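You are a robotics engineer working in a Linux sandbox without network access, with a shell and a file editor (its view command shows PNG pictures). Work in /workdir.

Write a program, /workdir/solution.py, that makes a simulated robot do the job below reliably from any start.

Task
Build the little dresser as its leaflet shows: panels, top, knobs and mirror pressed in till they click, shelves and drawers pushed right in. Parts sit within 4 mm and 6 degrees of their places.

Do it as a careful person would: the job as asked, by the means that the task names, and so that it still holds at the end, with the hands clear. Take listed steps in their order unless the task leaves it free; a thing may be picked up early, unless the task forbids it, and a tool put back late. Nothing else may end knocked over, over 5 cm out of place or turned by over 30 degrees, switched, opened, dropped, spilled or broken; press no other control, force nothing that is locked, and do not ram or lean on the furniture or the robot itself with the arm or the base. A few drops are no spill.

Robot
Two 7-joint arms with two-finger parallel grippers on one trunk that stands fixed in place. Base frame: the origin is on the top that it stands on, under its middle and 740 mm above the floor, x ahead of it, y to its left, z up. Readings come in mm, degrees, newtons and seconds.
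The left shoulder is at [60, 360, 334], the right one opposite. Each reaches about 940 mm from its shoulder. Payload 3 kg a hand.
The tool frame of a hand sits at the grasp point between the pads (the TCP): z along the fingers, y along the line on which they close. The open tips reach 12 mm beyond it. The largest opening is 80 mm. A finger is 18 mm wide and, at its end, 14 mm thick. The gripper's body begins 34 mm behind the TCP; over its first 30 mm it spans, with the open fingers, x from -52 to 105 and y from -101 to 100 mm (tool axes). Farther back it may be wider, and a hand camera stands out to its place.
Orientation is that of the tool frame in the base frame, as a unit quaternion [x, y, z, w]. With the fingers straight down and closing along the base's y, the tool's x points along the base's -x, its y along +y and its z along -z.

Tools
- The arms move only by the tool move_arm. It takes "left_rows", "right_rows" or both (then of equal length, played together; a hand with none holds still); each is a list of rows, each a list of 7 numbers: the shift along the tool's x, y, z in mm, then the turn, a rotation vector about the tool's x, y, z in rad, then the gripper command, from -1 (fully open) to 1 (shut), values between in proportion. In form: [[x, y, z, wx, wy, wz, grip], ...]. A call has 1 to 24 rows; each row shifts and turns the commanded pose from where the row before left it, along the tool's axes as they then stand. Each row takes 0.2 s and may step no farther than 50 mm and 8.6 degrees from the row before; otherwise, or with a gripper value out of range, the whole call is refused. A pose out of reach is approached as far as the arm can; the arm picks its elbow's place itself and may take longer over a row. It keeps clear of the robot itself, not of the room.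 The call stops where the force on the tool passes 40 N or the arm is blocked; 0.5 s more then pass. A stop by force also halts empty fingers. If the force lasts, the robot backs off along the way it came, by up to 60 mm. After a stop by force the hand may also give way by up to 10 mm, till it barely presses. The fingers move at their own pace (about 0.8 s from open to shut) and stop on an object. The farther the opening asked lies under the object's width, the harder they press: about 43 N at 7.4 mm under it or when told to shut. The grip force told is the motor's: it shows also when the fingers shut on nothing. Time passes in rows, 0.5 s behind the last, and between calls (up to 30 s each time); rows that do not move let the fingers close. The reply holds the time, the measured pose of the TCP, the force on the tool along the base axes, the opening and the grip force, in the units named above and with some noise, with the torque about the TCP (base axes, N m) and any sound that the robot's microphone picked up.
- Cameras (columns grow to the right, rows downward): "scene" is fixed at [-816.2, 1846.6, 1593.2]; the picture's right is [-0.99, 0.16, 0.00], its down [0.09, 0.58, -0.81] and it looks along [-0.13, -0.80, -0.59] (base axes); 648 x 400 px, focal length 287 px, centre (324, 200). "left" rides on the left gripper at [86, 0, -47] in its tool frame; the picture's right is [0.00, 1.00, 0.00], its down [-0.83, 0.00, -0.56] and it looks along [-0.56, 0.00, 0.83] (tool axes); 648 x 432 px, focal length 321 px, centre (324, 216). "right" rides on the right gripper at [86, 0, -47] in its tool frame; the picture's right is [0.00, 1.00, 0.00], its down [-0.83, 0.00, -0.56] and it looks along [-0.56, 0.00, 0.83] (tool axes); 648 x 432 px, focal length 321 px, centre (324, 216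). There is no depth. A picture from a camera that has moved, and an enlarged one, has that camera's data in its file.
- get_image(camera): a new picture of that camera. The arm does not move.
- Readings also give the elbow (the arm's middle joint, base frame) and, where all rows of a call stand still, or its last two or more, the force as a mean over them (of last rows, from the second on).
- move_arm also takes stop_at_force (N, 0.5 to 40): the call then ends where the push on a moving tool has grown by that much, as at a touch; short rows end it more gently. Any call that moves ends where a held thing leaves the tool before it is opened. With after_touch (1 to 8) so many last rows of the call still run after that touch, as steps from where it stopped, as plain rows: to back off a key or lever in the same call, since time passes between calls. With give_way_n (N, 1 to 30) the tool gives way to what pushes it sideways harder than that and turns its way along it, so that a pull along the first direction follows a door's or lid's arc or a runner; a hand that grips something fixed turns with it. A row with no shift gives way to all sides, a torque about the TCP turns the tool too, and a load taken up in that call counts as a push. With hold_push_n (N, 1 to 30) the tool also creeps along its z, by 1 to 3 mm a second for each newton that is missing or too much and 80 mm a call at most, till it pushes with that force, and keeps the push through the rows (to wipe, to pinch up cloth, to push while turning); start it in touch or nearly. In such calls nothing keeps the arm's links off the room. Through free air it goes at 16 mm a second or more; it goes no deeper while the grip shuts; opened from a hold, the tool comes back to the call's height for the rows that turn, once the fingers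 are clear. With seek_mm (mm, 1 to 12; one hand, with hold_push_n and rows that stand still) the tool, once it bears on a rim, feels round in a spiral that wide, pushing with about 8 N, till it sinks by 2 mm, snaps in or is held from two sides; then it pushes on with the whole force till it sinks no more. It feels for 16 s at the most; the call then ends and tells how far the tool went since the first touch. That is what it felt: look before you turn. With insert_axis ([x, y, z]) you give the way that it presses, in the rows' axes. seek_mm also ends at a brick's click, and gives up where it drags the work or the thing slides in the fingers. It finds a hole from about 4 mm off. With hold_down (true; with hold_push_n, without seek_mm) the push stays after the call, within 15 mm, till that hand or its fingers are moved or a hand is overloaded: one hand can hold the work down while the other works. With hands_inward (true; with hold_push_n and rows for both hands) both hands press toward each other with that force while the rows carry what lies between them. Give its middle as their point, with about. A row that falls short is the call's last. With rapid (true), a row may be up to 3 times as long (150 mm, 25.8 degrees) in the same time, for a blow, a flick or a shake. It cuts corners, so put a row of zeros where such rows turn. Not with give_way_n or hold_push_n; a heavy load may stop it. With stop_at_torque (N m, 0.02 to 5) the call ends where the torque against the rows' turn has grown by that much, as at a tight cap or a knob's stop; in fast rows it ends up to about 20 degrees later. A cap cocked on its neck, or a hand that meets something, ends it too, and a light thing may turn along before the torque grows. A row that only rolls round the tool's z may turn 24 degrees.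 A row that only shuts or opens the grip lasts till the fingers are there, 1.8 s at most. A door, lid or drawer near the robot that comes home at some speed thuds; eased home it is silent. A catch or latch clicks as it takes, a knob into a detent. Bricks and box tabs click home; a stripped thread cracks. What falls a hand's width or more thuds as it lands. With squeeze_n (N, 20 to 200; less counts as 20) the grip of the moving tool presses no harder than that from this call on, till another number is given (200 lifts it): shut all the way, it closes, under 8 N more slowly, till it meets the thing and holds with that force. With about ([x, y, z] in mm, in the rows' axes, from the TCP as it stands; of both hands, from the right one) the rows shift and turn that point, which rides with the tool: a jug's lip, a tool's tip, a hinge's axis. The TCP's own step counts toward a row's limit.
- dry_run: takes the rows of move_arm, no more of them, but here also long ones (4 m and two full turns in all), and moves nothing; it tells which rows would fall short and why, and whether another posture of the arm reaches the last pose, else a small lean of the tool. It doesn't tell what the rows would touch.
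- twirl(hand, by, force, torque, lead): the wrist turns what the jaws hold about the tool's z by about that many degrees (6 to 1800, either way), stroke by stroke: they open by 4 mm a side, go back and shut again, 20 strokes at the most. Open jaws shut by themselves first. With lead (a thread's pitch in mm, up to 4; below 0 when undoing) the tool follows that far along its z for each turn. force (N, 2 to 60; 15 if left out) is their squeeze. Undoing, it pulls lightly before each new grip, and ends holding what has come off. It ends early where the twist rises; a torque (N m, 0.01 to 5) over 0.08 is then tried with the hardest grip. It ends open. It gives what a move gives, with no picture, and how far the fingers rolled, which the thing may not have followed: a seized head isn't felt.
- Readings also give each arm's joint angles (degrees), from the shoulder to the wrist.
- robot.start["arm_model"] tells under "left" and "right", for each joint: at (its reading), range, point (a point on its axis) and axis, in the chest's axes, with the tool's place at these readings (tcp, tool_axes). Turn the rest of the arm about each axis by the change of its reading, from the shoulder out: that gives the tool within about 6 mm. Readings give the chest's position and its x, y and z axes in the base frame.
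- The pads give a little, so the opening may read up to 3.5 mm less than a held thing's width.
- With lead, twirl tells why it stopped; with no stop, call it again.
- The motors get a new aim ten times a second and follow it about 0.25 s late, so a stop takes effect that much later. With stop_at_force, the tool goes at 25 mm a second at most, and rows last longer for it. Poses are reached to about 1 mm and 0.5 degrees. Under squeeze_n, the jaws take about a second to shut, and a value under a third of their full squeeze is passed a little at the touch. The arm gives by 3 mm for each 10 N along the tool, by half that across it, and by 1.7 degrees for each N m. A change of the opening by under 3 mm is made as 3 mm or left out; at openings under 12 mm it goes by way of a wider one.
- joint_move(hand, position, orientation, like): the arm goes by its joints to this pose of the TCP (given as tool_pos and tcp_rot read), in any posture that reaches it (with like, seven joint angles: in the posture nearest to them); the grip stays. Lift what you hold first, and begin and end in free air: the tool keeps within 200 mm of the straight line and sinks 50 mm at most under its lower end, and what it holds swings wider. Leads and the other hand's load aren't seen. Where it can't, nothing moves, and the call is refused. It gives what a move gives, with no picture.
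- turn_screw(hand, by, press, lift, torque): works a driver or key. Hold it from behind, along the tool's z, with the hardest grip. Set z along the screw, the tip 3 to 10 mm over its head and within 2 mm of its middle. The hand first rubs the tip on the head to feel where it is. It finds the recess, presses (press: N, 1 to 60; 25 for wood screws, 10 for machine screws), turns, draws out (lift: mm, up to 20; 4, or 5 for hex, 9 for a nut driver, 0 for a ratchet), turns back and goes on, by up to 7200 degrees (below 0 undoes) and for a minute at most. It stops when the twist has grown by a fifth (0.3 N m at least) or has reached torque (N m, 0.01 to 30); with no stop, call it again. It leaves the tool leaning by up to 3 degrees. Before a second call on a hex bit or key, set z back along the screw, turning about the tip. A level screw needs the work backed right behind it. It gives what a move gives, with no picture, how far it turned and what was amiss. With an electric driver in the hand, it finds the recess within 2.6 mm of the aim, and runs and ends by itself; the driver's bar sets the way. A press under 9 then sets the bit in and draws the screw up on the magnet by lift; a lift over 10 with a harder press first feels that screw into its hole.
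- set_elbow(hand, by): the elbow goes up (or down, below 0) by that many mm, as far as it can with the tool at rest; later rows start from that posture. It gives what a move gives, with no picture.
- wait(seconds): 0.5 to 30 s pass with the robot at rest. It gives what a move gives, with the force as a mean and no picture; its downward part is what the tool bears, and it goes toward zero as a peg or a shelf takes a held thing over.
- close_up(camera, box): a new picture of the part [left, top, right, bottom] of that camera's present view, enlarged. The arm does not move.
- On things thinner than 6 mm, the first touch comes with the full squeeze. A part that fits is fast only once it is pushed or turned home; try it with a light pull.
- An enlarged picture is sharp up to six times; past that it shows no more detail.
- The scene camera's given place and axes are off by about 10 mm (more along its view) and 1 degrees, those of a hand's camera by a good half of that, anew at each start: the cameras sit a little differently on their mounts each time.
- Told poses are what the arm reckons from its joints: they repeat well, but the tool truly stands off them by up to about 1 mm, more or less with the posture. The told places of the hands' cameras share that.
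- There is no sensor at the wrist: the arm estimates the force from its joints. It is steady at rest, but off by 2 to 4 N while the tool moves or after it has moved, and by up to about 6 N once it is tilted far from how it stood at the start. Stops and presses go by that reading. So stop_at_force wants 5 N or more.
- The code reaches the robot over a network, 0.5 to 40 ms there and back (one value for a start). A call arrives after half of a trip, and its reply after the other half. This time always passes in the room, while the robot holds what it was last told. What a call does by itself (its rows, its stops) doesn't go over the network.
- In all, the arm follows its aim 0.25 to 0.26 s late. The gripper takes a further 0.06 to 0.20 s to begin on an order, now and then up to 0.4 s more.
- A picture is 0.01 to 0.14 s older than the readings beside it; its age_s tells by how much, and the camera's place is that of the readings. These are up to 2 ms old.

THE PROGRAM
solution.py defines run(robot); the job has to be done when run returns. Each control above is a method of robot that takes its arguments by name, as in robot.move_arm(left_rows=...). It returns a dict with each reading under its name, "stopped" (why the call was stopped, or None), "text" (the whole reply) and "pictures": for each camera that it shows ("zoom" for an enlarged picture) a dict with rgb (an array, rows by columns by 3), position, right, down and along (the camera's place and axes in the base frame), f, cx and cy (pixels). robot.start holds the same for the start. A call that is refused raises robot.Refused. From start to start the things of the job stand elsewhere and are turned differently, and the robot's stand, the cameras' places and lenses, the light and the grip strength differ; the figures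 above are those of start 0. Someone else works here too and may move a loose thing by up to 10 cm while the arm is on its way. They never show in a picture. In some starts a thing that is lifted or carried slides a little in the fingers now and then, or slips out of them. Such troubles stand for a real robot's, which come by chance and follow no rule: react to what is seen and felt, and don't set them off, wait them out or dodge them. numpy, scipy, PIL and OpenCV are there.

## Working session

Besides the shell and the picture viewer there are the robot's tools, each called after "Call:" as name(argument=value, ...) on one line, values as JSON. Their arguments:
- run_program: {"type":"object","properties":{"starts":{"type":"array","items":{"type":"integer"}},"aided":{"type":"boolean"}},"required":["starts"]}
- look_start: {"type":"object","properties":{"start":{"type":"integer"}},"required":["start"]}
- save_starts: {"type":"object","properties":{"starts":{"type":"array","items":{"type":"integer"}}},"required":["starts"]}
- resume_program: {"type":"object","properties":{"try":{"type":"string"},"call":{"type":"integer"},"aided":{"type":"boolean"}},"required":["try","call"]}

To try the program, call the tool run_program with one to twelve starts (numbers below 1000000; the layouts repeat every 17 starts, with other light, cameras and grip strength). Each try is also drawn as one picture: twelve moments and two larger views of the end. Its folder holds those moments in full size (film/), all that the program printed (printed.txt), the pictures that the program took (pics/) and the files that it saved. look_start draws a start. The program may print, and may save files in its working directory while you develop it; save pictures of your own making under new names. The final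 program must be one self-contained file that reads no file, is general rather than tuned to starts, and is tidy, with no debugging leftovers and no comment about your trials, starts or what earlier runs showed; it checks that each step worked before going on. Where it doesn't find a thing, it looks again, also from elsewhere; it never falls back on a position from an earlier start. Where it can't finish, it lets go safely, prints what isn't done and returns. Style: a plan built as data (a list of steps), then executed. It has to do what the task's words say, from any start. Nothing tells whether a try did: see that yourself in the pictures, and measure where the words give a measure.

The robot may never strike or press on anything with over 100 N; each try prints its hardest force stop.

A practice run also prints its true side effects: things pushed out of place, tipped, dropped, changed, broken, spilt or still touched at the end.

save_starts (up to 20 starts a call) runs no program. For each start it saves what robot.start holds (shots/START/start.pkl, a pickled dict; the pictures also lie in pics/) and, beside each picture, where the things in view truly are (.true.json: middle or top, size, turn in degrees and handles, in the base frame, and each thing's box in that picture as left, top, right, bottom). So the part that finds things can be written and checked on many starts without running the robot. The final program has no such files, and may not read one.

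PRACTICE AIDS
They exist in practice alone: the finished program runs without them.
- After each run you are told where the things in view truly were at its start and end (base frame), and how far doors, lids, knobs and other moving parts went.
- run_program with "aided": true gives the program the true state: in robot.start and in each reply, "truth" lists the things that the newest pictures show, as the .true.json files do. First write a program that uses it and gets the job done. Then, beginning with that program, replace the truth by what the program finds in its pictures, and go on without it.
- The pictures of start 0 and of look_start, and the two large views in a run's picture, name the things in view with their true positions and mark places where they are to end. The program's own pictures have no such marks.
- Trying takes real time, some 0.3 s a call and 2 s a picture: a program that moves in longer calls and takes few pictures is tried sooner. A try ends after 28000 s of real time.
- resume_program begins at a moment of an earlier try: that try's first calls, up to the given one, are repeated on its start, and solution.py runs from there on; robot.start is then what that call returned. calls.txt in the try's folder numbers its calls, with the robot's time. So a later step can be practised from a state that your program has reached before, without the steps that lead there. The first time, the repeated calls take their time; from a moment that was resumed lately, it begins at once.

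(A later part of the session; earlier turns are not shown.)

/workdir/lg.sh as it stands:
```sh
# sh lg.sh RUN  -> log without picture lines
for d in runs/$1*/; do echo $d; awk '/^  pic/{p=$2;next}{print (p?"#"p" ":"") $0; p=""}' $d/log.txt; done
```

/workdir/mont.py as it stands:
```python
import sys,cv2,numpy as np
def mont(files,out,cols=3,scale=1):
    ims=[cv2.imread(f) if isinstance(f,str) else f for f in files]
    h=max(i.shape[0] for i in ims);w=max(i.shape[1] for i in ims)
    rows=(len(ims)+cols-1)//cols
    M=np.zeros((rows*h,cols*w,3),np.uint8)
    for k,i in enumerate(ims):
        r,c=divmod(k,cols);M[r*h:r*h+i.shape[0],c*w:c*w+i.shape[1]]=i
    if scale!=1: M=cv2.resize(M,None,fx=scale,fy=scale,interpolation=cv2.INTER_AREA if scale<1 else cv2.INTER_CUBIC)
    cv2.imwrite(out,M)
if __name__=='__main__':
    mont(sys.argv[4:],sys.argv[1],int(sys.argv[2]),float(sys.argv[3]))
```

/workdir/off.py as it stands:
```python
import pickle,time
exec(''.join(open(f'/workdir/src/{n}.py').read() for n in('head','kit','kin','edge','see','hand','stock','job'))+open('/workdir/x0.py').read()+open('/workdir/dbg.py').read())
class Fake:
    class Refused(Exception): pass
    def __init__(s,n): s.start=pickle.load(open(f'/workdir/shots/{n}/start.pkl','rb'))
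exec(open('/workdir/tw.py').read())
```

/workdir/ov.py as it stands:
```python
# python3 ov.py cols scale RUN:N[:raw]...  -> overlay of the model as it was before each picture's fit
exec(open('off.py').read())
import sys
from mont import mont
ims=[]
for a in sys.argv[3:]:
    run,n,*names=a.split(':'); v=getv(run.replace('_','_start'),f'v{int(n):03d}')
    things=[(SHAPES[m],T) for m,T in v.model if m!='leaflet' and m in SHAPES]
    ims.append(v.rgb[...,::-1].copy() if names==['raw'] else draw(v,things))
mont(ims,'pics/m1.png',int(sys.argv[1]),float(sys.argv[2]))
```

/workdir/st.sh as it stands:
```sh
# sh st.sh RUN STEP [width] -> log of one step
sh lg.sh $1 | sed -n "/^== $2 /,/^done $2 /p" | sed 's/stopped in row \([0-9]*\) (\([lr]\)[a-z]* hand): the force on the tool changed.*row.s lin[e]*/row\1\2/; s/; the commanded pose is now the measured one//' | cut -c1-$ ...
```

```bash
cd /workdir && for d in runs/03[5-9]_* runs/04[0-3]_* runs/070_*; do [ -f $d/log.txt ] && ! grep -q INJECT $d/log.txt && awk -v d=$(basename $d) '/^==/{s=$2} /^carry/{c=$5" "$6" "$7} /^in hand/{l=$0; gsub(/[\[\]]/,"",l); split(l,a," "); m=0; for(i=5;i<=10;i++){v=a[i]<0?-a[i]:a[i]; if(v>m)m=v}; if(m>2.5) print d,"s"s,c,$0}' $d/log.txt; done | head -50; grep -n "DRAWER\b\|^TOP\|^PLINTH\|^KNOB\b" -A2 src/kit.py | head -60
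```

```text
036_start8 s9 [-49.8 27.3 -26.4 in hand drawer 0.09 [-15.8 -0.0 2.5 -0.0 -7.5 -0.1]
036_start8 s9 [-49.8 27.3 -26.4 in hand drawer 0.11 [1.0 0.0 3.5 -0.0 0.2 -0.1]
036_start8 s9 [-49.8 27.3 -26.4 in hand drawer 0.23 [5.5 0.1 5.6 -0.1 -1.7 0.1]
036_start8 s9 [-49.8 27.3 -26.4 in hand drawer 0.08 [-17.0 0.0 4.1 -0.1 -7.3 -0.0]
036_start8 s9 [-49.8 27.3 -26.4 in hand drawer 0.10 [1.7 -0.0 2.7 0.1 -0.6 -0.1]
036_start8 s9 [-49.8 27.3 -26.4 in hand drawer 0.09 [-15.7 -0.0 3.0 -0.0 -7.8 -0.1]
036_start8 s9 [-49.8 27.3 -26.4 in hand drawer 0.21 [7.8 0.1 5.1 -0.1 -0.0 0.1]
036_start8 s9 [-49.8 27.3 -26.4 in hand drawer 0.07 [-15.9 -0.0 3.1 -0.0 -7.2 -0.0]
037_start0 s12 [0.0 0.0 15.0 in hand knob 0.74 [-3.5 -0.0 2.4 0.0 -2.2 -0.0]
038_start18 s1 [0.0 0.0 104.0 in hand back 0.84 [-0.1 -0.0 -1.5 -0.1 4.3 0.1]
038_start18 s1 [-1.6 0.2 102.0 in hand back 0.85 [-0.4 -0.2 -0.6 0.2 2.9 0.2]
038_start18 s1 [-1.6 0.2 102.0 in hand back 0.81 [0.5 -0.2 -0.3 -0.2 3.4 0.2]
038_start18 s1 [-0.5 0.5 101.5 in hand back 0.86 [0.3 -0.1 -0.1 -0.1 2.9 0.1]
038_start18 s1 [0.0 0.6 101.4 in hand back 0.86 [0.1 -0.2 0.1 0.1 4.7 0.0]
038_start18 s9 [0.0 18.5 5.0 in hand drawer 0.83 [-0.6 -0.1 2.6 0.2 -2.1 -0.0]
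038_start21 s14 [0.0 6.5 4.0 in hand knob 0.67 [-4.0 -0.0 1.8 -0.0 70.5 -0.0]
038_start22 s10 [0.0 18.5 5.0 in hand drawer 0.87 [-0.3 0.3 3.9 0.5 -1.9 -0.1]
038_start24 s9 [0.0 18.5 5.0 in hand drawer 0.84 [-0.3 0.0 2.8 0.3 -0.0 0.1]
038_start26 s11 [0.0 18.5 5.0 in hand drawer 0.86 [-0.6 0.1 3.2 -0.3 -3.4 -0.0]
038_start26 s13 [0.0 8.2 13.3 in hand knob 0.86 [2.1 -0.1 3.5 0.0 -0.5 -0.0]
038_start27 s1 [0.0 0.0 104.0 in hand back 0.85 [1.7 0.3 -3.9 0.1 -0.6 0.4]
038_start29 s12 [0.0 6.5 4.0 in hand knob 0.59 [-5.7 0.7 2.8 -0.1 -0.2 0.1]
038_start29 s13 [4.3 6.5 6.5 in hand knob 0.58 [-12.3 -0.2 4.7 0.1 6.4 -0.0]
038_start29 s13 [4.3 6.5 6.5 in hand knob 0.63 [1.3 -0.2 3.2 0.1 -9.6 0.1]
038_start29 s13 [13.9 12.5 12.5 in hand knob 0.57 [-1.1 -0.2 2.8 0.1 -11.7 0.1]
038_start29 s13 [13.9 12.5 12.5 in hand knob 0.54 [14.8 0.0 -1.6 0.0 -11.1 0.0]
038_start29 s13 [0.0 9.0 4.0 in hand knob 0.58 [-17.3 -0.0 8.4 -0.0 41.1 -0.0]
038_start29 s13 [0.0 9.0 4.0 in hand knob 0.60 [-1.6 0.3 6.2 -0.0 -30.3 -0.1]
038_start29 s13 [-14.7 11.5 -10.9 in hand knob 0.63 [2.5 0.1 -4.3 -0.1 6.1 0.0]
038_start29 s13 [-11.7 8.6 -7.7 in hand knob 0.56 [-4.4 -0.1 -1.6 -0.0 13.0 0.0]
038_start29 s13 [-11.7 8.6 -7.7 in hand knob 0.60 [-19.7 -0.1 9.8 0.0 1.2 0.0]
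038_start29 s13 [-11.7 8.6 -7.7 in hand knob 0.65 [-0.6 -0.1 3.8 0.0 -18.8 0.0]
038_start29 s13 [-11.7 8.6 -7.7 in hand knob 0.60 [0.8 -0.1 4.0 0.0 -5.5 0.1]
038_start30 s7 [0.0 0.0 76.0 in hand shelf 0.81 [2.3 0.0 -3.1 0.0 -1.1 0.1]
038_start30 s8 [0.0 0.0 76.0 in hand shelf 0.83 [1.7 0.0 -3.1 -0.0 -1.3 0.0]
038_start30 s17 [0.0 0.0 62.0 in hand mirror 0.85 [-9.7 0.7 2.4 0.1 -0.7 0.4]
038_start30 s17 [7.9 0.9 68.5 in hand mirror 0.84 [-0.9 -0.1 3.2 0.0 0.3 0.0]
041_start31 s7 [0.0 0.0 76.0 in hand shelf 0.84 [1.5 0.1 -2.9 -0.0 -1.0 -0.0]
041_start32 s7 [0.0 0.0 76.0 in hand shelf 0.86 [1.9 0.0 -3.8 0.0 -0.1 0.0]
041_start32 s8 [-30.0 0.0 82.0 in hand shelf 0.80 [3.0 0.1 -3.0 -0.1 -1.3 -0.2]
041_start32 s12 [0.0 8.2 14.3 in hand knob 0.37 [2.7 -0.0 -1.7 -0.0 0.8 0.0]
041_start33 s4 [0.0 24.0 28.0 in hand top 0.82 [0.2 0.0 1.0 0.0 3.2 -0.1]
043_start45 s4 [0.0 24.0 28.0 in hand top 0.85 [-0.5 0.1 -0.1 -0.2 3.6 0.2]
043_start47 s7 [0.0 0.0 76.0 in hand shelf 0.75 [0.9 0.1 -3.0 0.1 -1.2 0.1]
070_start50 s9 [-25.0 18.5 5.0 in hand drawer 0.92 [0.2 -0.2 1.1 0.1 -2.7 -0.1]
070_start53 s16 4.36 [0.0 0.0 in hand plinth 0.54 [-5.0 0.0 -4.5 0.0 -21.0 -0.0]
070_start54 s3 [0.0 6.8 132.7 in hand side 0.75 [-1.7 0.0 4.1 0.1 -1.7 0.1]
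070_start54 s9 [0.0 18.5 5.0 in hand drawer 0.88 [0.0 0.1 5.3 0.1 0.1 -0.1]
070_start54 s11 [0.0 18.5 5.0 in hand drawer 0.84 [-0.4 0.1 2.9 -0.3 -1.9 -0.3]
070_start55 s4 [-0.0 24.0 28.3 in hand top 0.87 [-1.3 0.0 0.3 0.1 9.8 -0.1]
134:PLINTH = Shape().solid(span(68), span(54), (0, 18)).frame(span(68), span(54), [0, 18], 6).frame(span(45.3), (41.2, 46.8), 18)
135:PLINTH.frame((56.2, 61.8), (-38.3, 32.3), 18).frame((-61.8, -56.2), (-38.3, 32.3), 18)
136:BACK, SIDE, TOP, DRAWER, MIRROR, LEAFLET = panel(61.5, 45, 20), side_panel(), top(), drawer(), mirror(), leaflet()
137-SHELF = Shape().solid(span(56), span(2), (0, 88)).frame(span(56), [-2, 2], (0, 88), 3)
138-SHELF.lines([-56, 56], span(2), [3, 85]).lines([-53, 53], span(2), 88)
139:KNOB = knob()
140-LEAFLET_FACE = Shape().solid(span(1), span(1), span(1)).lines(span(210), -97, 5.5).lines(span(210), 55.4, 265.5)
141-LEAFLET_FACE.line((-210, -97, 5.5), (-210, 55.4, 265.5)).line((210, -97, 5.5), (210, 55.4, 265.5))
```

```bash
cd /workdir && sed -n 1,133p src/kit.py | sed -n 60,133p; sed -n 142,146p src/kit.py; grep -n "finger_balls" -A8 src/kin.py | head -30; grep -n "^FINGER\|^GRIPPER\|^HAND_BALLS" -A1 src/*.py
```

```text
            self.tangents = np.vstack([self.tangents, other.tangents @ T[:3, :3].T])
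        return self

    def skin(self, spacing):
        """Points on the faces of the boxes."""
        out = []
        for lo, hi in self.boxes:
            grid = np.array(list(itertools.product(*[np.linspace(a, b, 1 + int(np.ceil((b - a) / spacing))) for a, b in zip(lo, hi)])))
            out.append(grid[(np.isclose(grid, lo) | np.isclose(grid, hi)).any(1)])
        return np.vstack(out)


def span(half):
    return -half, half


def panel(half, foot, head):
    s = Shape().solid(span(half), span(2.5), (0, 122)).solid(span(foot), span(2.5), (-9, 0)).solid(span(head), span(2.5), (122, 128))
    s.lines([-half, half], [-2.5, 2.5], (0, 122)).lines([-half, half], span(2.5), [0, 122])
    s.lines((-half, -head), [-2.5, 2.5], 122).lines((head, half), [-2.5, 2.5], 122).lines([-head, head], span(2.5), 122)
    return s.lines([-head, head], [-2.5, 2.5], (122, 127.5)).frame(span(head - 1.2), span(1.3), 130, 0.2)


def side_panel():
    s = panel(44, 35, 16)
    for low, high, edge in ((4, 7, 7), (35.5, 38.5, 35.5), (43.3, 46.3, 46.3), (77.5, 80.5, 77.5), (85.3, 88.3, 88.3)):
        s.solid(span(44), span(6.5), (low, high)).lines(span(44), [-6.5, 6.5], edge)
        s.lines([-44, 44], (2.5, 6.5), edge).lines([-44, 44], (-6.5, -2.5), edge)
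    return s


def drawer():
    s = Shape().solid(span(61), (0, 37), (-5, 0)).solid(span(51.5), (0, 3), (-88.9, -5)).solid(span(51.5), (0, 33), (-88.9, -85.5))
    s.solid((48.5, 51.5), (0, 33), (-88.9, -5)).solid((-51.5, -48.5), (0, 33), (-88.9, -5))
    s.frame(span(61), (0, 37), [-5, 0], 2).lines([-61, 61], 37, (-5, 0)).lines([-51.5, 51.5], 0, (-85.5, -5))
    s.lines([-51.5, -48.5, 48.5, 51.5], 33, (-85.5, -5)).lines(span(48.5), 33, [-85.5, -88.9]).frame(span(48.5), 3, (-85.5, -5))
    return s.ring((0, 18.5, 0), (3.3, 0, 0), (0, 3.3, 0), 16)


def top():
    s = Shape().solid(span(68), span(54), (0, 12)).solid(span(23), (14, 34), (12, 28))
    for sign in (-1, 1):
        s.solid((65 * sign, 68 * sign), span(54), (12, 22)).solid(span(68), (51 * sign, 54 * sign), (12, 22))
    s.frame(span(68), span(54), [0, 22], 6).frame(span(65), span(51), [12, 22], 4).lines([-23, 23], [14, 34], (12, 28))
    return s.frame(span(23), (14, 34), [12, 28]).frame(span(15.3), (21.2, 26.8), 28)


def mirror():
    s = Shape().solid(span(15), span(2.5), (-12, 0)).solid(span(20), span(3), (0, 10)).lines(span(20), [-3, 3], 0).lines([-20, 20], span(3), 0)
    for a in np.radians([12, 28, 45, 62, 78]):
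        s.solid(span(39.5 * np.cos(a)), span(3), (47.5 - 39.5 * np.sin(a), 47.5 + 39.5 * np.sin(a)))
    for sign, (y, radius) in itertools.product((-1, 1), ((3, 36), (2, 39.6))):
        s.ring((0, sign * y, 47.5), (radius, 0, 0), (0, 0, radius), 40)
    return s


def knob():
    s = Shape(round=True).solid(span(2.6), span(2.6), (-7.7, 0)).solid(span(5.3), span(5.3), (0, 13.5))
    s.solid(span(7.2), span(3), (0.3, 12)).solid(span(3), span(7.2), (0.3, 12))
    for radius, z, n in ((7.5, 0, 24), (6.45, 13.5, 24), (1.9, -8, 12)):
        s.ring((0, 0, z), (radius, 0, 0), (0, radius, 0), n)
    for _ in range(3):
        s.lines(0, [-7.9, 7.9], (1, 11.5), 0).lines(0, [-2.9, 2.9], (-5, 0), 0)
    return s


def leaflet():
    """A board that leans back along y, on a stand."""
    s = Shape()
    for k in range(28):
        s.solid(span(210), (5.57 * k - 100, 97 - 1.4 * k), (9.5 * k, 9.5 * k + 9.5))
    return s


FINGER = Shape().solid(span(9.6), (-0.3, 15), (-12, 12.5)).solid(span(11.5), (-0.3, 27), (-40, -9))
COLUMN = Shape().solid(span(50), span(62), (0, 400)).solid((-140, 62), span(50), (0, 400))
GRIPPER = Shape().solid((-53, 30), span(101), (-100, -34)).solid((30, 110), span(15), (-80, -42)).solid(span(50), span(50), (-300, -100))
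PANEL_BLOCK = Shape().solid(span(66), span(118), (0, 19)).frame(span(66), span(118), [0, 19], 6)
KNOB_BLOCK = Shape().solid(span(20), span(72), (0, 17)).frame(span(20), span(72), [0, 17], 5)
72:def finger_balls(opening):
73-    """Balls (x, y, z, radius) round the two fingers, in the tool's frame."""
74-    one = [(x, y, z, 3.5) for x in (-6.5, -2, 2, 6.5) for y in (3, 7, 11.5) for z in (9.5, 5, 0, -5) if abs(x) > 3 or y > 10 or z > 9]
75-    one += [(x, y, z, 6) for x in (-5, 5) for y, z in ((12, -10), (15, -16), (19, -23), (21, -30), (7, -29))]
76-    return np.array([(x, sign * (y + opening / 2), z, r) for x, y, z, r in one for sign in (-1, 1)])
77-
78-
79-HAND_BALLS = np.array(
80-    [(x, y, -43, 12) for x in (-11, 11) for y in np.linspace(-92, 92, 15)]
src/kin.py:79:HAND_BALLS = np.array(
src/kin.py-80-    [(x, y, -43, 12) for x in (-11, 11) for y in np.linspace(-92, 92, 15)]
--
src/kit.py:142:FINGER = Shape().solid(span(9.6), (-0.3, 15), (-12, 12.5)).solid(span(11.5), (-0.3, 27), (-40, -9))
src/kit.py-143-COLUMN = Shape().solid(span(50), span(62), (0, 400)).solid((-140, 62), span(50), (0, 400))
src/kit.py:144:GRIPPER = Shape().solid((-53, 30), span(101), (-100, -34)).solid((30, 110), span(15), (-80, -42)).solid(span(50), span(50), (-300, -100))
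src/kit.py-145-PANEL_BLOCK = Shape().solid(span(66), span(118), (0, 19)).frame(span(66), span(118), [0, 19], 6)
```

```bash
cd /workdir && sh st.sh 070_start53 16 230 | head -20; sh st.sh 070_start53 6 200 | head; sh st.sh 070_start53 17 200 | head -20; sh st.sh 041_start33 6 230 | head -14
```

```text
== 16 stand the dresser up
#107 measure plinth 0.84 [-0.7 0.3 -0.3 -0.0 0.0 -0.1]
grip plinth right 45.70 [-0.3 0.2 -0.3 0.1 -0.2 -0.2]
  STOP 1121.30 stopped in row 15 (right hand): the force on the tool changed by as much as was asked; the commanded pose now lies on the row's li 22 [21.2 29.2 31.6 109.9 21.1 76.2 -138.0] [312.2 100.8 176.8 165.1 0.7 -70.8] [-1.9
TROUBLE the right hand did not get where it should
#109 in hand plinth 0.54 [-5.0 0.0 -4.5 0.0 -21.0 -0.0]
tipped [-0.6 -0.1 -6.0]
#110 measure plinth 0.37 [4.4 0.0 0.2 0.0 0.0 -0.7]
measure plinth 0.51 [20.6 0.1 0.2 -0.0 -0.0 -0.7]
TROUBLE the plinth has shifted
done 16 True clock 1135.40 cpu 4.52
== 6 lay it on its back
#45 measure plinth 0.88 [-0.3 0.6 0.5 0.1 0.0 0.0]
grip plinth right 45.70 [0.9 0.0 0.5 -0.1 -0.2 0.1]
tipped [2.1 0.7 -3.3]
#46 measure plinth 0.81 [0.3 0.3 0.1 0.0 -0.0 -0.1]
done 6 True clock 368.50 cpu 1.11
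== 17 press the mirror in
carry mirror right 4.49 [0.0 0.0 72.0 0.0 180.0 0.0] False
#111 measure panel block 0.75 [-0.0 -0.3 -0.1 -0.0 0.0 0.1]
adjust mirror 0.73 [-0.0 -0.3 0.0 -0.3 -0.0 0.1]
grip mirror right 5.60 [-0.0 0.4 0.2 0.0 0.2 -0.3]
#112 measure plinth 0.81 [7.2 -0.2 0.4 -0.1 -0.0 -0.0]
#113 measure plinth 0.77 [-0.2 -0.1 0.1 0.0 0.0 -0.0]
entered 6.00 [-0.5 0.5 -3.5]
  press 7.70 -1.10
  press 7.20 2.70
  press 7.20 5.20
  press 7.10 9.40
  press 7.10 11.70
  press 7.00 16.00
  press 6.70 17.80
  press 6.70 19.30
in -0.20 ['heard: snap']
done 17 True clock 1175.40 cpu 1.25
== 6 lay it on its back
#50 measure plinth 0.76 [0.1 0.2 0.2 -0.0 -0.0 0.1]
grip plinth left 45.80 [0.5 0.5 -0.3 -0.1 -0.3 0.0]
  STOP 442.50 stopped in row 13 (left hand): the held thing left the tool 22 [60.5 35.6 -106.5 157.6 68.8 56.7 -130.7] [317.8 623.1 163.4 42.0 157.3 -6.6] [-1.1 -3.5 -1.3]
TROUBLE the left hand did not get where it should
LOST plinth 4.90 ['heard: snap', 'heard: snap']
TROUBLE the plinth is not where it was
#54 again plinth [195.5 689.1 0.0] 4 0.68 394.85 [221.9 680.0 0.2 -0.6 -0.0 -120.9]
#55 measure plinth 0.76 [1.0 -0.3 0.3 -0.0 -0.0 0.1]
grip plinth left 45.80 [-0.0 0.4 0.0 0.2 0.1 0.5]
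tipped [-0.9 -2.2 -2.0]
#56 measure plinth 0.79 [-1.2 0.5 -0.0 0.1 0.0 0.3]
done 6 True clock 536.10 cpu 30.66
```

```bash
cd /workdir && grep -A0 "STOP 1121" runs/070_start53/log.txt | cut -c200-330; python3 ov.py 2 1 070_53:107 070_53:108 070_53:109 070_53:110
```

```text
.8 176.8 165.1 0.7 -70.8] [-1.9 0.6 -5.8]
```

View /workdir/pics/m1.png

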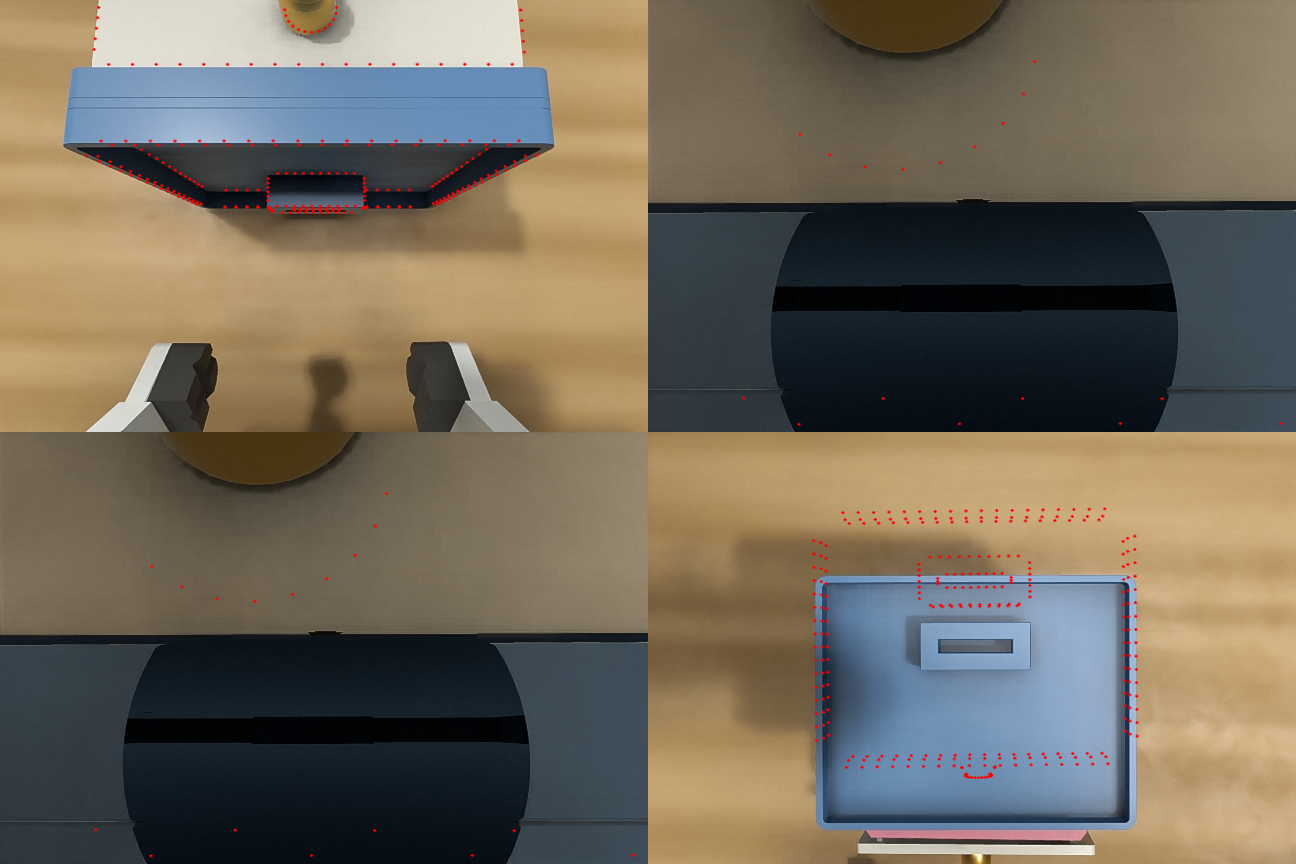

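```bash
cd /workdir && sh st.sh 070_start57 0 120 | grep -n "knob\|TROUBLE" | head -40; sh st.sh 070_start57 12 150 | head -30;  sh st.sh 070_start57 13 150 | head -30; sh st.sh 070_start57 14 150 | head
```

```text
2:#16 measure knob block 0.44 [-0.2 -0.4 -0.0 -0.0 0.0 -0.2]
3:#18 knob? [426.3 -138.8 8.0] 0 0.12 [-0.0 0.0 -1.0]
4:#19 knob? [380.9 -110.1 25.0] 1 0.18 [-0.0 0.0 1.0]
5:#20 knob? [467.9 -167.1 8.0] 0 0.18 [-0.0 0.0 -1.0]
6:#22 knob? [422.6 -139.8 25.0] 1 0.37 [-0.0 0.0 1.0]
7:#23 knob? [380.9 -110.8 25.0] 1 0.33 [-0.0 0.0 1.0]
8:#24 knob? [463.6 -168.8 25.0] 1 0.17 [-0.0 0.0 1.0]
9:#26 knob? [422.4 -138.3 25.0] 1 0.27 [-0.0 0.0 1.0]
10:#27 knob? [382.6 -110.2 25.0] 1 0.23 [-0.0 0.0 1.0]
11:#28 knob? [462.3 -167.2 25.0] 1 0.24 [-0.0 0.0 1.0]
12:#30 knob? [424.4 -148.2 8.0] 0 0.36 [-0.0 0.0 -1.0]
13:#31 knob? [381.3 -118.2 8.0] 0 0.26 [-0.0 0.0 -1.0]
14:#32 knob? [465.9 -178.1 8.0] 0 0.30 [-0.0 0.0 -1.0]
15:#34 knob? [420.5 -139.8 25.0] 1 0.34 [-0.0 0.0 1.0]
16:#35 knob? [380.4 -112.5 25.0] 1 0.24 [-0.0 0.0 1.0]
17:#37 knob? [421.5 -141.3 25.0] 1 0.31 [-0.0 0.0 1.0]
18:#38 knob? [379.7 -115.8 25.0] 1 0.40 [-0.0 0.0 1.0]
19:TROUBLE a knob is nowhere to be seen
20:#54 measure knob block 0.44 [-0.2 -0.8 -0.0 -0.0 -0.0 -0.2]
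21:#56 knob? [425.9 -138.7 8.0] 0 0.31 [-0.0 0.0 -1.0]
22:#57 knob? [380.6 -110.0 25.0] 1 0.17 [-0.0 -0.0 1.0]
23:#58 knob? [467.5 -167.1 8.0] 0 0.19 [-0.0 0.0 -1.0]
24:#60 knob? [422.5 -139.3 25.0] 1 0.41 [-0.0 -0.0 1.0]
25:#61 knob? [380.7 -111.1 25.0] 1 0.26 [-0.0 -0.0 1.0]
26:#62 knob? [464.2 -168.3 25.0] 1 0.17 [-0.0 -0.0 1.0]
27:#64 knob? [421.3 -139.4 25.0] 1 0.23 [-0.0 -0.0 1.0]
28:#65 knob? [381.5 -111.4 25.0] 1 0.39 [-0.0 -0.0 1.0]
29:#66 knob? [461.1 -169.2 25.0] 1 0.25 [-0.0 -0.0 1.0]
30:#68 knob? [421.7 -140.3 25.0] 1 0.27 [-0.0 -0.0 1.0]
31:#69 knob? [380.4 -111.5 25.0] 1 0.12 [-0.0 -0.0 1.0]
32:#70 knob? [462.3 -169.2 25.0] 1 0.23 [-0.0 -0.0 1.0]
33:#72 knob? [420.4 -141.0 25.0] 1 0.35 [-0.0 -0.0 1.0]
34:#73 knob? [379.5 -113.0 25.0] 1 0.84 [-0.0 -0.0 1.0]
35:#75 knob? [426.2 -138.3 8.0] 0 0.23 [-0.0 0.0 -1.0]
36:#76 knob? [467.9 -167.6 8.0] 0 0.00 [0.0 1.0 0.0]
37:#78 knob? [422.5 -139.3 25.0] 1 0.54 [-0.0 -0.0 1.0]
38:#80 knob? [428.9 -133.5 8.0] 0 0.28 [0.0 1.0 0.0]
39:#81 knob? [468.0 -167.0 8.0] 0 0.19 [-0.0 0.0 -1.0]
40:#83 knob? [463.9 -168.2 25.0] 1 0.16 [-0.0 -0.0 1.0]
41:#85 knob? [461.8 -169.2 25.0] 1 0.25 [-0.0 -0.0 1.0]
== 12 press knob 1 in
carry knob right 4.17 [0.0 0.0 15.0 0.0 180.0 0.0] False
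#210 measure knob block 0.37 [-0.7 -0.3 -0.0 0.0 -0.0 -0.1]
measure knob block 0.66 [8.3 5.6 -0.1 -0.0 0.0 0.0]
TROUBLE the knob block has shifted
carry knob right 3.95 [0.0 0.0 15.0 0.0 180.0 0.0] False
#211 measure knob block 0.76 [-3.0 2.4 -0.1 -0.0 0.0 -0.0]
adjust knob 0.29 [-1.2 0.3 -0.1 -0.0 -0.0 0.0]
TROUBLE the knob is not where it was
#215 again knob [462.5 -168.6 0.0] 4 0.82 89.94 [462.3 -166.1 17.1 -0.6 -0.8 -28.5]
carry knob right 5.75 [0.0 0.0 15.0 -127.3 -127.3 -0.0] False
#216 measure knob 0.73 [-0.5 0.4 0.1 -0.0 0.0 4.8]
grip knob right 14.80 [-0.5 -0.5 0.0 0.0 -0.0 -0.2]
#217 measure plinth 0.58 [0.7 -0.5 0.1 0.0 -0.0 0.1]
#218 in hand knob 0.80 [-0.0 -0.1 -0.0 0.0 -0.4 -0.0]
#219 in hand knob 0.75 [-0.0 -0.0 -0.0 0.0 -0.5 -0.0]
measure plinth 0.60 [0.1 0.4 0.0 0.0 -0.0 -0.2]
entered 2.13 [0.6 1.1 0.4]
  press 7.53 1.70
  press 7.43 4.60
in 0.33 ['heard: snap']
done 12 True clock 1458.10 cpu 9.93
== 13 press knob 2 in
carry knob right 4.15 [0.0 0.0 15.0 -127.3 -127.3 -0.0] False
#220 measure knob block 0.81 [-0.3 -0.5 -0.0 0.0 0.0 0.0]
adjust knob 0.20 [-0.9 -0.3 0.1 0.0 -0.0 -0.0]
TROUBLE the knob is not where it was
#224 again knob [421.0 -139.4 0.0] 4 0.83 85.42 [421.7 -136.9 16.7 -0.2 -0.6 -32.4]
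carry knob right 5.45 [0.0 0.0 15.0 0.0 180.0 0.0] False
#225 measure knob block 0.75 [0.6 0.7 -0.0 -0.0 -0.0 -0.0]
adjust knob 0.30 [-0.6 -0.3 -0.1 0.0 -0.0 -0.0]
TROUBLE the knob is not where it was
#229 again knob [381.1 -110.4 0.0] 4 0.80 83.83 [381.0 -107.6 16.9 -0.3 -0.3 47.7]
carry knob right 6.74 [0.0 0.0 15.0 -127.3 -127.3 -0.0] False
#230 measure knob 0.67 [-0.7 0.1 0.1 -0.0 0.0 4.3]
grip knob right 14.60 [0.1 -0.3 -0.0 -0.2 0.4 -0.3]
#231 measure plinth 0.65 [-0.5 0.4 -0.0 0.0 0.0 0.1]
#232 in hand knob 0.72 [-0.2 -0.2 -0.4 0.0 -0.3 0.0]
#233 in hand knob 0.77 [-0.0 0.0 -0.0 0.0 -0.1 -0.0]
measure plinth 0.62 [0.0 -0.1 0.0 0.0 0.0 0.1]
entered 2.19 [-0.5 0.9 -0.3]
  press 7.39 2.50
  press 7.29 5.70
in 0.49 ['heard: snap']
done 13 True clock 1568.00 cpu 21.79
== 14 press knob 3 in
TROUBLE no grip gets the knob to its place
TROUBLE no grip gets the knob to its place
TROUBLE no grip gets the knob to its place
TROUBLE no grip gets the knob to its place
done 14 False clock 1568.00 cpu 66.96
```

```bash
cd /workdir && python3 ov.py 2 0.8 070_55:39 070_55:55 070_55:90 070_55:156
```

```text
(no output)
```

View /workdir/pics/m1.png

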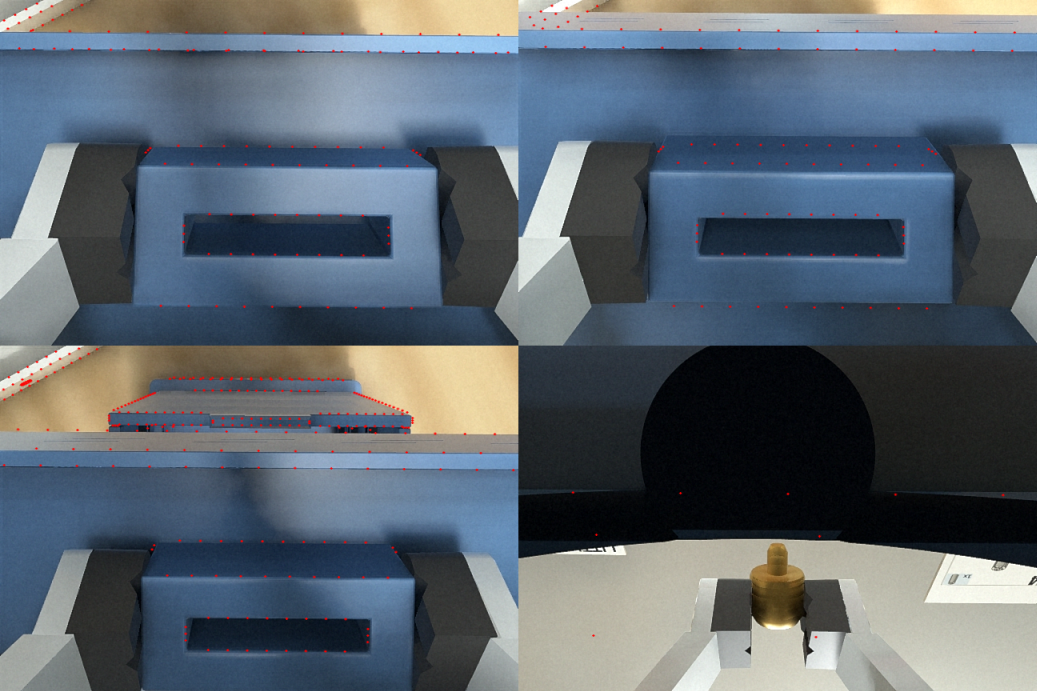

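```bash
cd /workdir && python3 ov.py 3 0.7 070_57:16 070_57:17 070_57:19 070_57:210 070_57:211 070_57:225; sed -n 1,148p src/edge.py | sed -n 60,148p
```

```text
    world = apply(T, points)
    pixels = view.project(world)
    along = view.project(world + 0.1 * shape.tangents @ (T @ facing)[:3, :3].T) - pixels
    seen = np.flatnonzero(view.inside(pixels) & (np.linalg.norm(along, axis=1) > 0.02 * view.f / np.linalg.norm(world - eye, axis=1)))
    seen = seen[~hidden(eye, world[seen], [(shape, T @ facing), *others, *view.blinds])]
    normals = unit(along[seen])[:, ::-1] * (-1, 1)
    moved = [view.project(apply(T @ pivot @ twist(0.01 * e) @ inv(pivot), points[seen])) - pixels[seen] for e in np.eye(6)]
    return seen, pixels[seen], normals, 100 * (np.array(moved) * normals).sum(2).T


class Fit:
    """The pose near T at which a shape's edges lie on those of the views.

    spread gives the doubt about T along and about the axes of pivot, a frame on the shape (mm, degrees; 0 is certain).
    score is the share of the visible edges that were found, weight the same but less where those are few,
    and proof how many were found beyond what chance gives."""

    def __init__(self, shape, T, views, spread, others=(), pivot=np.eye(4)):
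        self.shape, self.T, self.views, self.others, self.pivot = shape, T, views, list(others), pivot
        self.spread = np.array(spread, float)
        self.score, self.weight, self.proof, self.matches = 0.0, 0.0, 0.0, []
        self.offset = np.zeros(6)
        if self.search():
            for width in (2.5, 1.5, 1.0, 0.7):
                self.refine(width)

    def advance(self, step):
        self.offset = self.offset + step
        self.T = self.T @ self.pivot @ twist(step * self.spread) @ inv(self.pivot)

    def search(self):
        """Cross-entropy search for the twist that brings most edge points onto edges."""
        lines = [(view, *outline(self.shape, self.T, view, self.others, self.pivot)[1:]) for view in self.views]
        lines = [line for line in lines if len(line[1])]
        if sum(len(line[1]) for line in lines) < 12:
            return False
        J = np.vstack([line[3] for line in lines]) * self.spread
        reach = int(np.clip(2.5 * np.percentile(np.linalg.norm(J, axis=1), 90), 4, 90))
        peaks = np.vstack([view.edges(pixels, normals, reach)[0] for view, pixels, normals, _ in lines]).astype(np.float32)
        rng = np.random.default_rng(0)
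        tries, step = rng.normal(size=(3000, 6)), 0.5
        for _ in range(7):
            blur = max(0.7, 0.12 * step * reach)
            field = np.max([np.roll(peaks, k, 1) * np.exp(-k * k / 8 / blur ** 2) for k in range(-int(4 * blur), int(4 * blur) + 1)], 0)
            column = np.clip(np.rint(2 * (tries @ J.T + reach)).astype(int), 0, 4 * reach)
            gain = field[np.arange(len(J)), column].mean(1) - 0.004 * (tries ** 2 * (self.spread > 0)).sum(1)
            best = tries[np.argsort(-gain)[:25]]
            tries = np.vstack([best, np.repeat(best, 30, 0) + step * rng.normal(size=(750, 6)) * rng.uniform(0, 1, (750, 6))])
            step *= 0.6
        self.advance(best[0])
        return True

    def refine(self, width):
        """A robust least squares step to the nearest edges."""
        self.matches, rows = [], []
        for view in self.views:
            seen, pixels, normals, J = outline(self.shape, self.T, view, self.others, self.pivot)
            if len(seen):
                strength, at = view.edges(pixels, normals, 5)
                merit = strength * np.exp(-0.5 * (at / (1.5 * width)) ** 2)
                k = np.arange(len(seen)), merit.argmax(1)
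                self.matches.append((view, self.shape.points[seen], pixels + at[k][:, None] * normals, normals, merit[k]))
                rows.append(np.c_[J * self.spread, at[k], merit[k]])
        if not rows:
            return
        rows = np.vstack(rows)
        J, gap, merit, step = rows[:, :6], rows[:, 6], rows[:, 7], np.zeros(6)
        for _ in range(4):
            w = 0.5 * merit / (1 + ((gap - J @ step) / width) ** 2)
            H = J.T @ (J * w[:, None]) + np.eye(6)
            step = np.linalg.solve(H, J.T @ (w * gap) - self.offset)
        self.advance(step)
        self.score, self.weight, self.proof = merit.mean(), merit.sum() / (len(merit) + 15), (merit - 0.45).sum()


def calibrate(fits, T):
    """From fits of one part that rests on the table at about T: the true pose of the camera in its told frame, and of the part."""
    matches = [m for fit in fits for m in fit.matches]
    moved = lambda x: shift(*T[:3, 3]) @ twist(x) @ shift(*-T[:3, 3]) @ T

    def misfit(x):
        gaps = [((view.project(apply(moved(x[6:12]), points), view.told @ twist(x[:6]) @ twist(wobble)) - pixels) * normals).sum(1) * merit
                for wobble, (view, points, pixels, normals, merit) in zip(x[12:].reshape(-1, 6), matches)]
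        gaps = np.concatenate(gaps)
        return np.r_[gaps / (1 + gaps ** 2) ** 0.25, x / prior]

    prior = np.r_[[10] * 3, [1] * 3, 50, 50, 0.3, 0.05, 0.05, 20, np.tile([0.3] * 3 + [0.05] * 3, len(matches))]
    x = least_squares(misfit, np.zeros(len(prior)), x_scale=prior).x
    return twist(x[:6]), moved(x[6:12])
```

View /workdir/pics/m1.png

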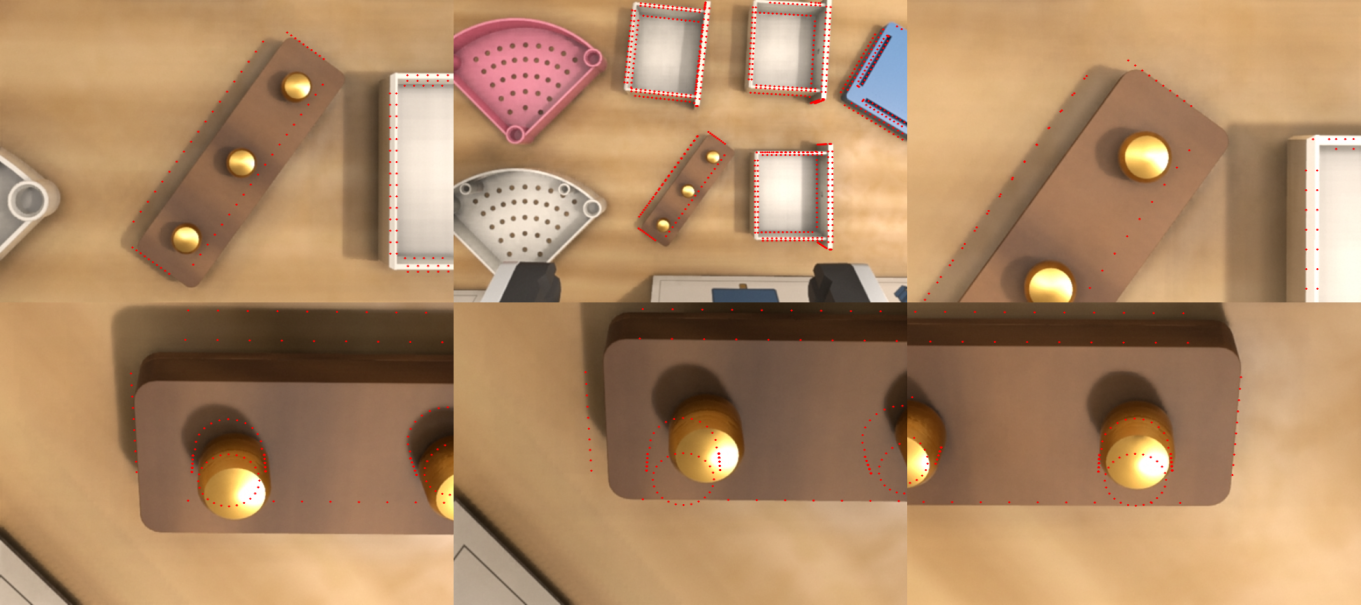

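```bash
cd /workdir && for d in runs/04[1-3]_* runs/070_*; do grep -m1 "^measure knob block" $d/log.txt | awk '{printf "%s ",$4}'; done; echo; sed -n 85,199p src/kin.py; cat src/main.py p.py
```

```text
0.80 0.79 0.66 0.76 0.80 0.86 0.79 0.77 0.70 0.85 0.61 0.83 0.82 0.79 0.80 0.83 0.86 0.76 0.80 0.61 0.83 0.83 0.83 0.79 0.85 0.44 0.86 0.79 
    + [(0, 0, -125, 58), (0, 0, -155, 55)] + [(x, sign * y, z, 35) for x, y, z in ((42, 42, -118), (-6, 40, -115), (0, 70, -110)) for sign in (-1, 1)])


ROUGH_BALLS = np.array([(0, y, -8, 22) for y in (-40, -14, 14, 40)] + [(0, y, -64, 38) for y in (-74, -25, 25, 74)]
                       + [(-38, 0, -58, 27), (90, 0, -61, 24), (55, 0, -75, 22), (0, 0, -135, 52), (20, 50, -118, 48), (20, -50, -118, 48)])
MAST = np.array([(-90, 0, z, 45) for z in range(40, 850, 60)] + [(-90, 0, 880, 90)])


def placed(Ts, balls):
    return np.concatenate([carried(Ts, balls[:, :3]), np.tile(balls[:, 3:], (len(Ts), 1, 1))], 2)


def ball_gap(a, b):
    """For each set of balls in a, the least distance to the balls b."""
    d = np.linalg.norm(a[..., :, None, :3] - b[..., None, :, :3], axis=-1) - a[..., :, None, 3] - b[..., None, :, 3]
    return d.min((-1, -2), initial=np.inf)


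class Thing:
    """Something on the table. With a parent (another thing, or a hand) it rides along with that."""

    def __init__(self, name, shape, T=None, parent=None):
        self.name, self.shape, self.local, self.parent = name, shape, T, parent
        self.fitted = self.astray = False

    @property
    def T(self):
        return self.local if self.parent is None else self.parent.T @ self.local

    @property
    def root(self):
        return self.parent.root if isinstance(self.parent, Thing) else self

    def rides_on(self, other):
        return other is self or other is self.parent or isinstance(self.parent, Thing) and self.parent.rides_on(other)

    def put(self, T, parent=None):
        self.local, self.parent = T if parent is None else inv(parent.T) @ T, parent


class Room:
    """What the arms have to keep clear of: the table, known things, and a distance field of unknown clutter."""

    CORNER, CELL, CELLS = np.array([0.0, -750, 0]), 5.0, (156, 400, 40)

    def __init__(self):
        self.things = [Thing("wall", Shape().solid((750, 900), span(2000), (0, 2000)), np.eye(4)),
                       Thing("side wall", Shape().solid(span(2000), (-200, 0), (0, 2000)), shift(y=-610))]
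        self.clutter, self.remote, self.need = np.full(self.CELLS, 200.0), np.zeros(self.CELLS[:2]), 0

    def chart_clutter(self, views, kit):
        """Notes how far from the kit's places all lies that is neither bare table nor a known thing. Specks among the kit are sheen."""
        chart = Chart(views, self.CORNER[:2], (self.CORNER + self.CELL * np.array(self.CELLS))[:2], self.CELL, self.bodies()[2:])
        covered = ndimage.binary_opening(np.maximum(chart.footprints("wood", (0,)), chart.footprints("wood", (10,))) < 0.1, np.ones((2, 2)))
        remote = np.min([np.hypot(chart.x - x, chart.y - y) for x, y in kit], 0)
        bulky = ndimage.binary_dilation(ndimage.binary_opening(covered, np.ones((9, 9))), iterations=7)
        self.remote = remote * (covered & (bulky | (remote > 135)))
        self.assume(0)

    def assume(self, need):
        """Takes the clutter to be the taller the farther it is from the kit. need: how often there has been no room; then it is taken lower."""
        self.need = need
        height = np.clip(0.42 * self.remote - 40 * (need > 0), 33 if need else 70, 180) * (self.remote > 0)
        self.clutter = ndimage.distance_transform_edt(height[..., None] <= self.CELL * np.arange(self.CELLS[2]), self.CELL) - self.CELL

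    def is_clutter(self, points):
        """Which points lie on clutter, by the wall, or off the part of the table that is charted."""
        off = ((points < self.CORNER) | (points > self.CORNER + self.CELL * np.array(self.CELLS) - (55, 0, 0))).any(1)
        return off | (self.gap(np.c_[points, np.zeros(len(points))][:, None], [], lift=50) < 3)

    def bodies(self, skip=()):
        """(shape, pose) of all things that do not ride on one of skip."""
        return [(t.shape, t.T) for t in self.things if not any(t.rides_on(s) for s in skip)]

    def riders(self, base):
        """(shape, pose in the frame of base) of all that rides on base, a thing or a hand."""
        back = inv(base.T)
        return [(t.shape, back @ t.T) for t in self.things if t.rides_on(base)]

    def corners(self, base):
        """The corners of the box round a thing and what is fitted to it."""
        boxes = self.whole(base).boxes
        return apply(base.T, list(itertools.product(*zip(boxes[:, 0].min(0), boxes[:, 1].max(0)))))

    def whole(self, base):
        """One shape of a thing and all that is fitted to it."""
        shape = Shape(base.shape.round)
        for part, T in self.riders(base):
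            shape.add(part, T)
        return shape

    def ground(self, skip):
        """A function that tells, for points on the table, how far they lie from what stands on it."""
        x, y = np.meshgrid(*[self.CORNER[k] + self.CELL * np.arange(self.CELLS[k]) for k in (0, 1)], indexing="ij")
        spare = self.gap(np.stack([x, y, 0 * x + 8, 0 * x], -1).reshape(-1, 1, 4), self.bodies(skip), lift=50).reshape(x.shape)
        return lambda points: ndimage.map_coordinates(spare, np.moveaxis((points - self.CORNER)[..., :2] / self.CELL, -1, 0), order=1, cval=-1)

    def gap(self, balls, bodies, floor=True, lift=0.0):
        """For each set of balls (n, m, 4), the least distance to the bodies, the clutter and the table (taken lift lower)."""
        centres, radii = balls[..., :3], balls[..., 3]
        least = np.full(radii.shape, 45.0)
        if floor:
            cell = np.rint((centres - self.CORNER) / self.CELL).astype(int)
            kept = np.clip(cell, 0, np.array(self.CELLS) - 1)
            beyond = self.CELL * np.linalg.norm(cell - kept, axis=-1)
            least = np.minimum(least, np.minimum(centres[..., 2] + lift, np.hypot(self.clutter[tuple(np.moveaxis(kept, -1, 0))], beyond)) - radii)
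        for shape, T in bodies:
            local = (centres - T[:3, 3]) @ T[:3, :3]
            outside = np.maximum(shape.boxes[:, 0].min(0) - local, local - shape.boxes[:, 1].max(0)).max(-1) - radii
            near = outside < least
            if near.any():
                d = np.maximum(shape.boxes[:, 0] - local[near][:, None], local[near][:, None] - shape.boxes[:, 1])
                d = np.linalg.norm(np.maximum(d, 0), axis=2) + np.minimum(d.max(2), 0)
                least[near] = np.minimum(least[near], d.min(1) - radii[near])
        return least.min(-1, initial=45.0)


def run(robot):
    builder = Builder(robot)
    for k, step in enumerate(PLAN):
        if not builder.attempt(step):
            builder.give_up()
            print("Not done:", "; ".join(step.words for step in PLAN[k:]))
            return
    print("The dresser is built.")
import sys
def sub(f,*pairs):
    s=open(f).read()
    for a,b in zip(pairs[::2],pairs[1::2]):
        assert s.count(a)==1,(f,s.count(a),a[:70]); s=s.replace(a,b)
    open(f,'w').write(s)
def cut(f,a,b,new):
    s=open(f).read(); assert s.count(a)==1,(f,s.count(a),a[:70]); i=s.index(a); j=s.index(b,i) if b else len(s); open(f,'w').write(s[:i]+new+s[j:])
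```

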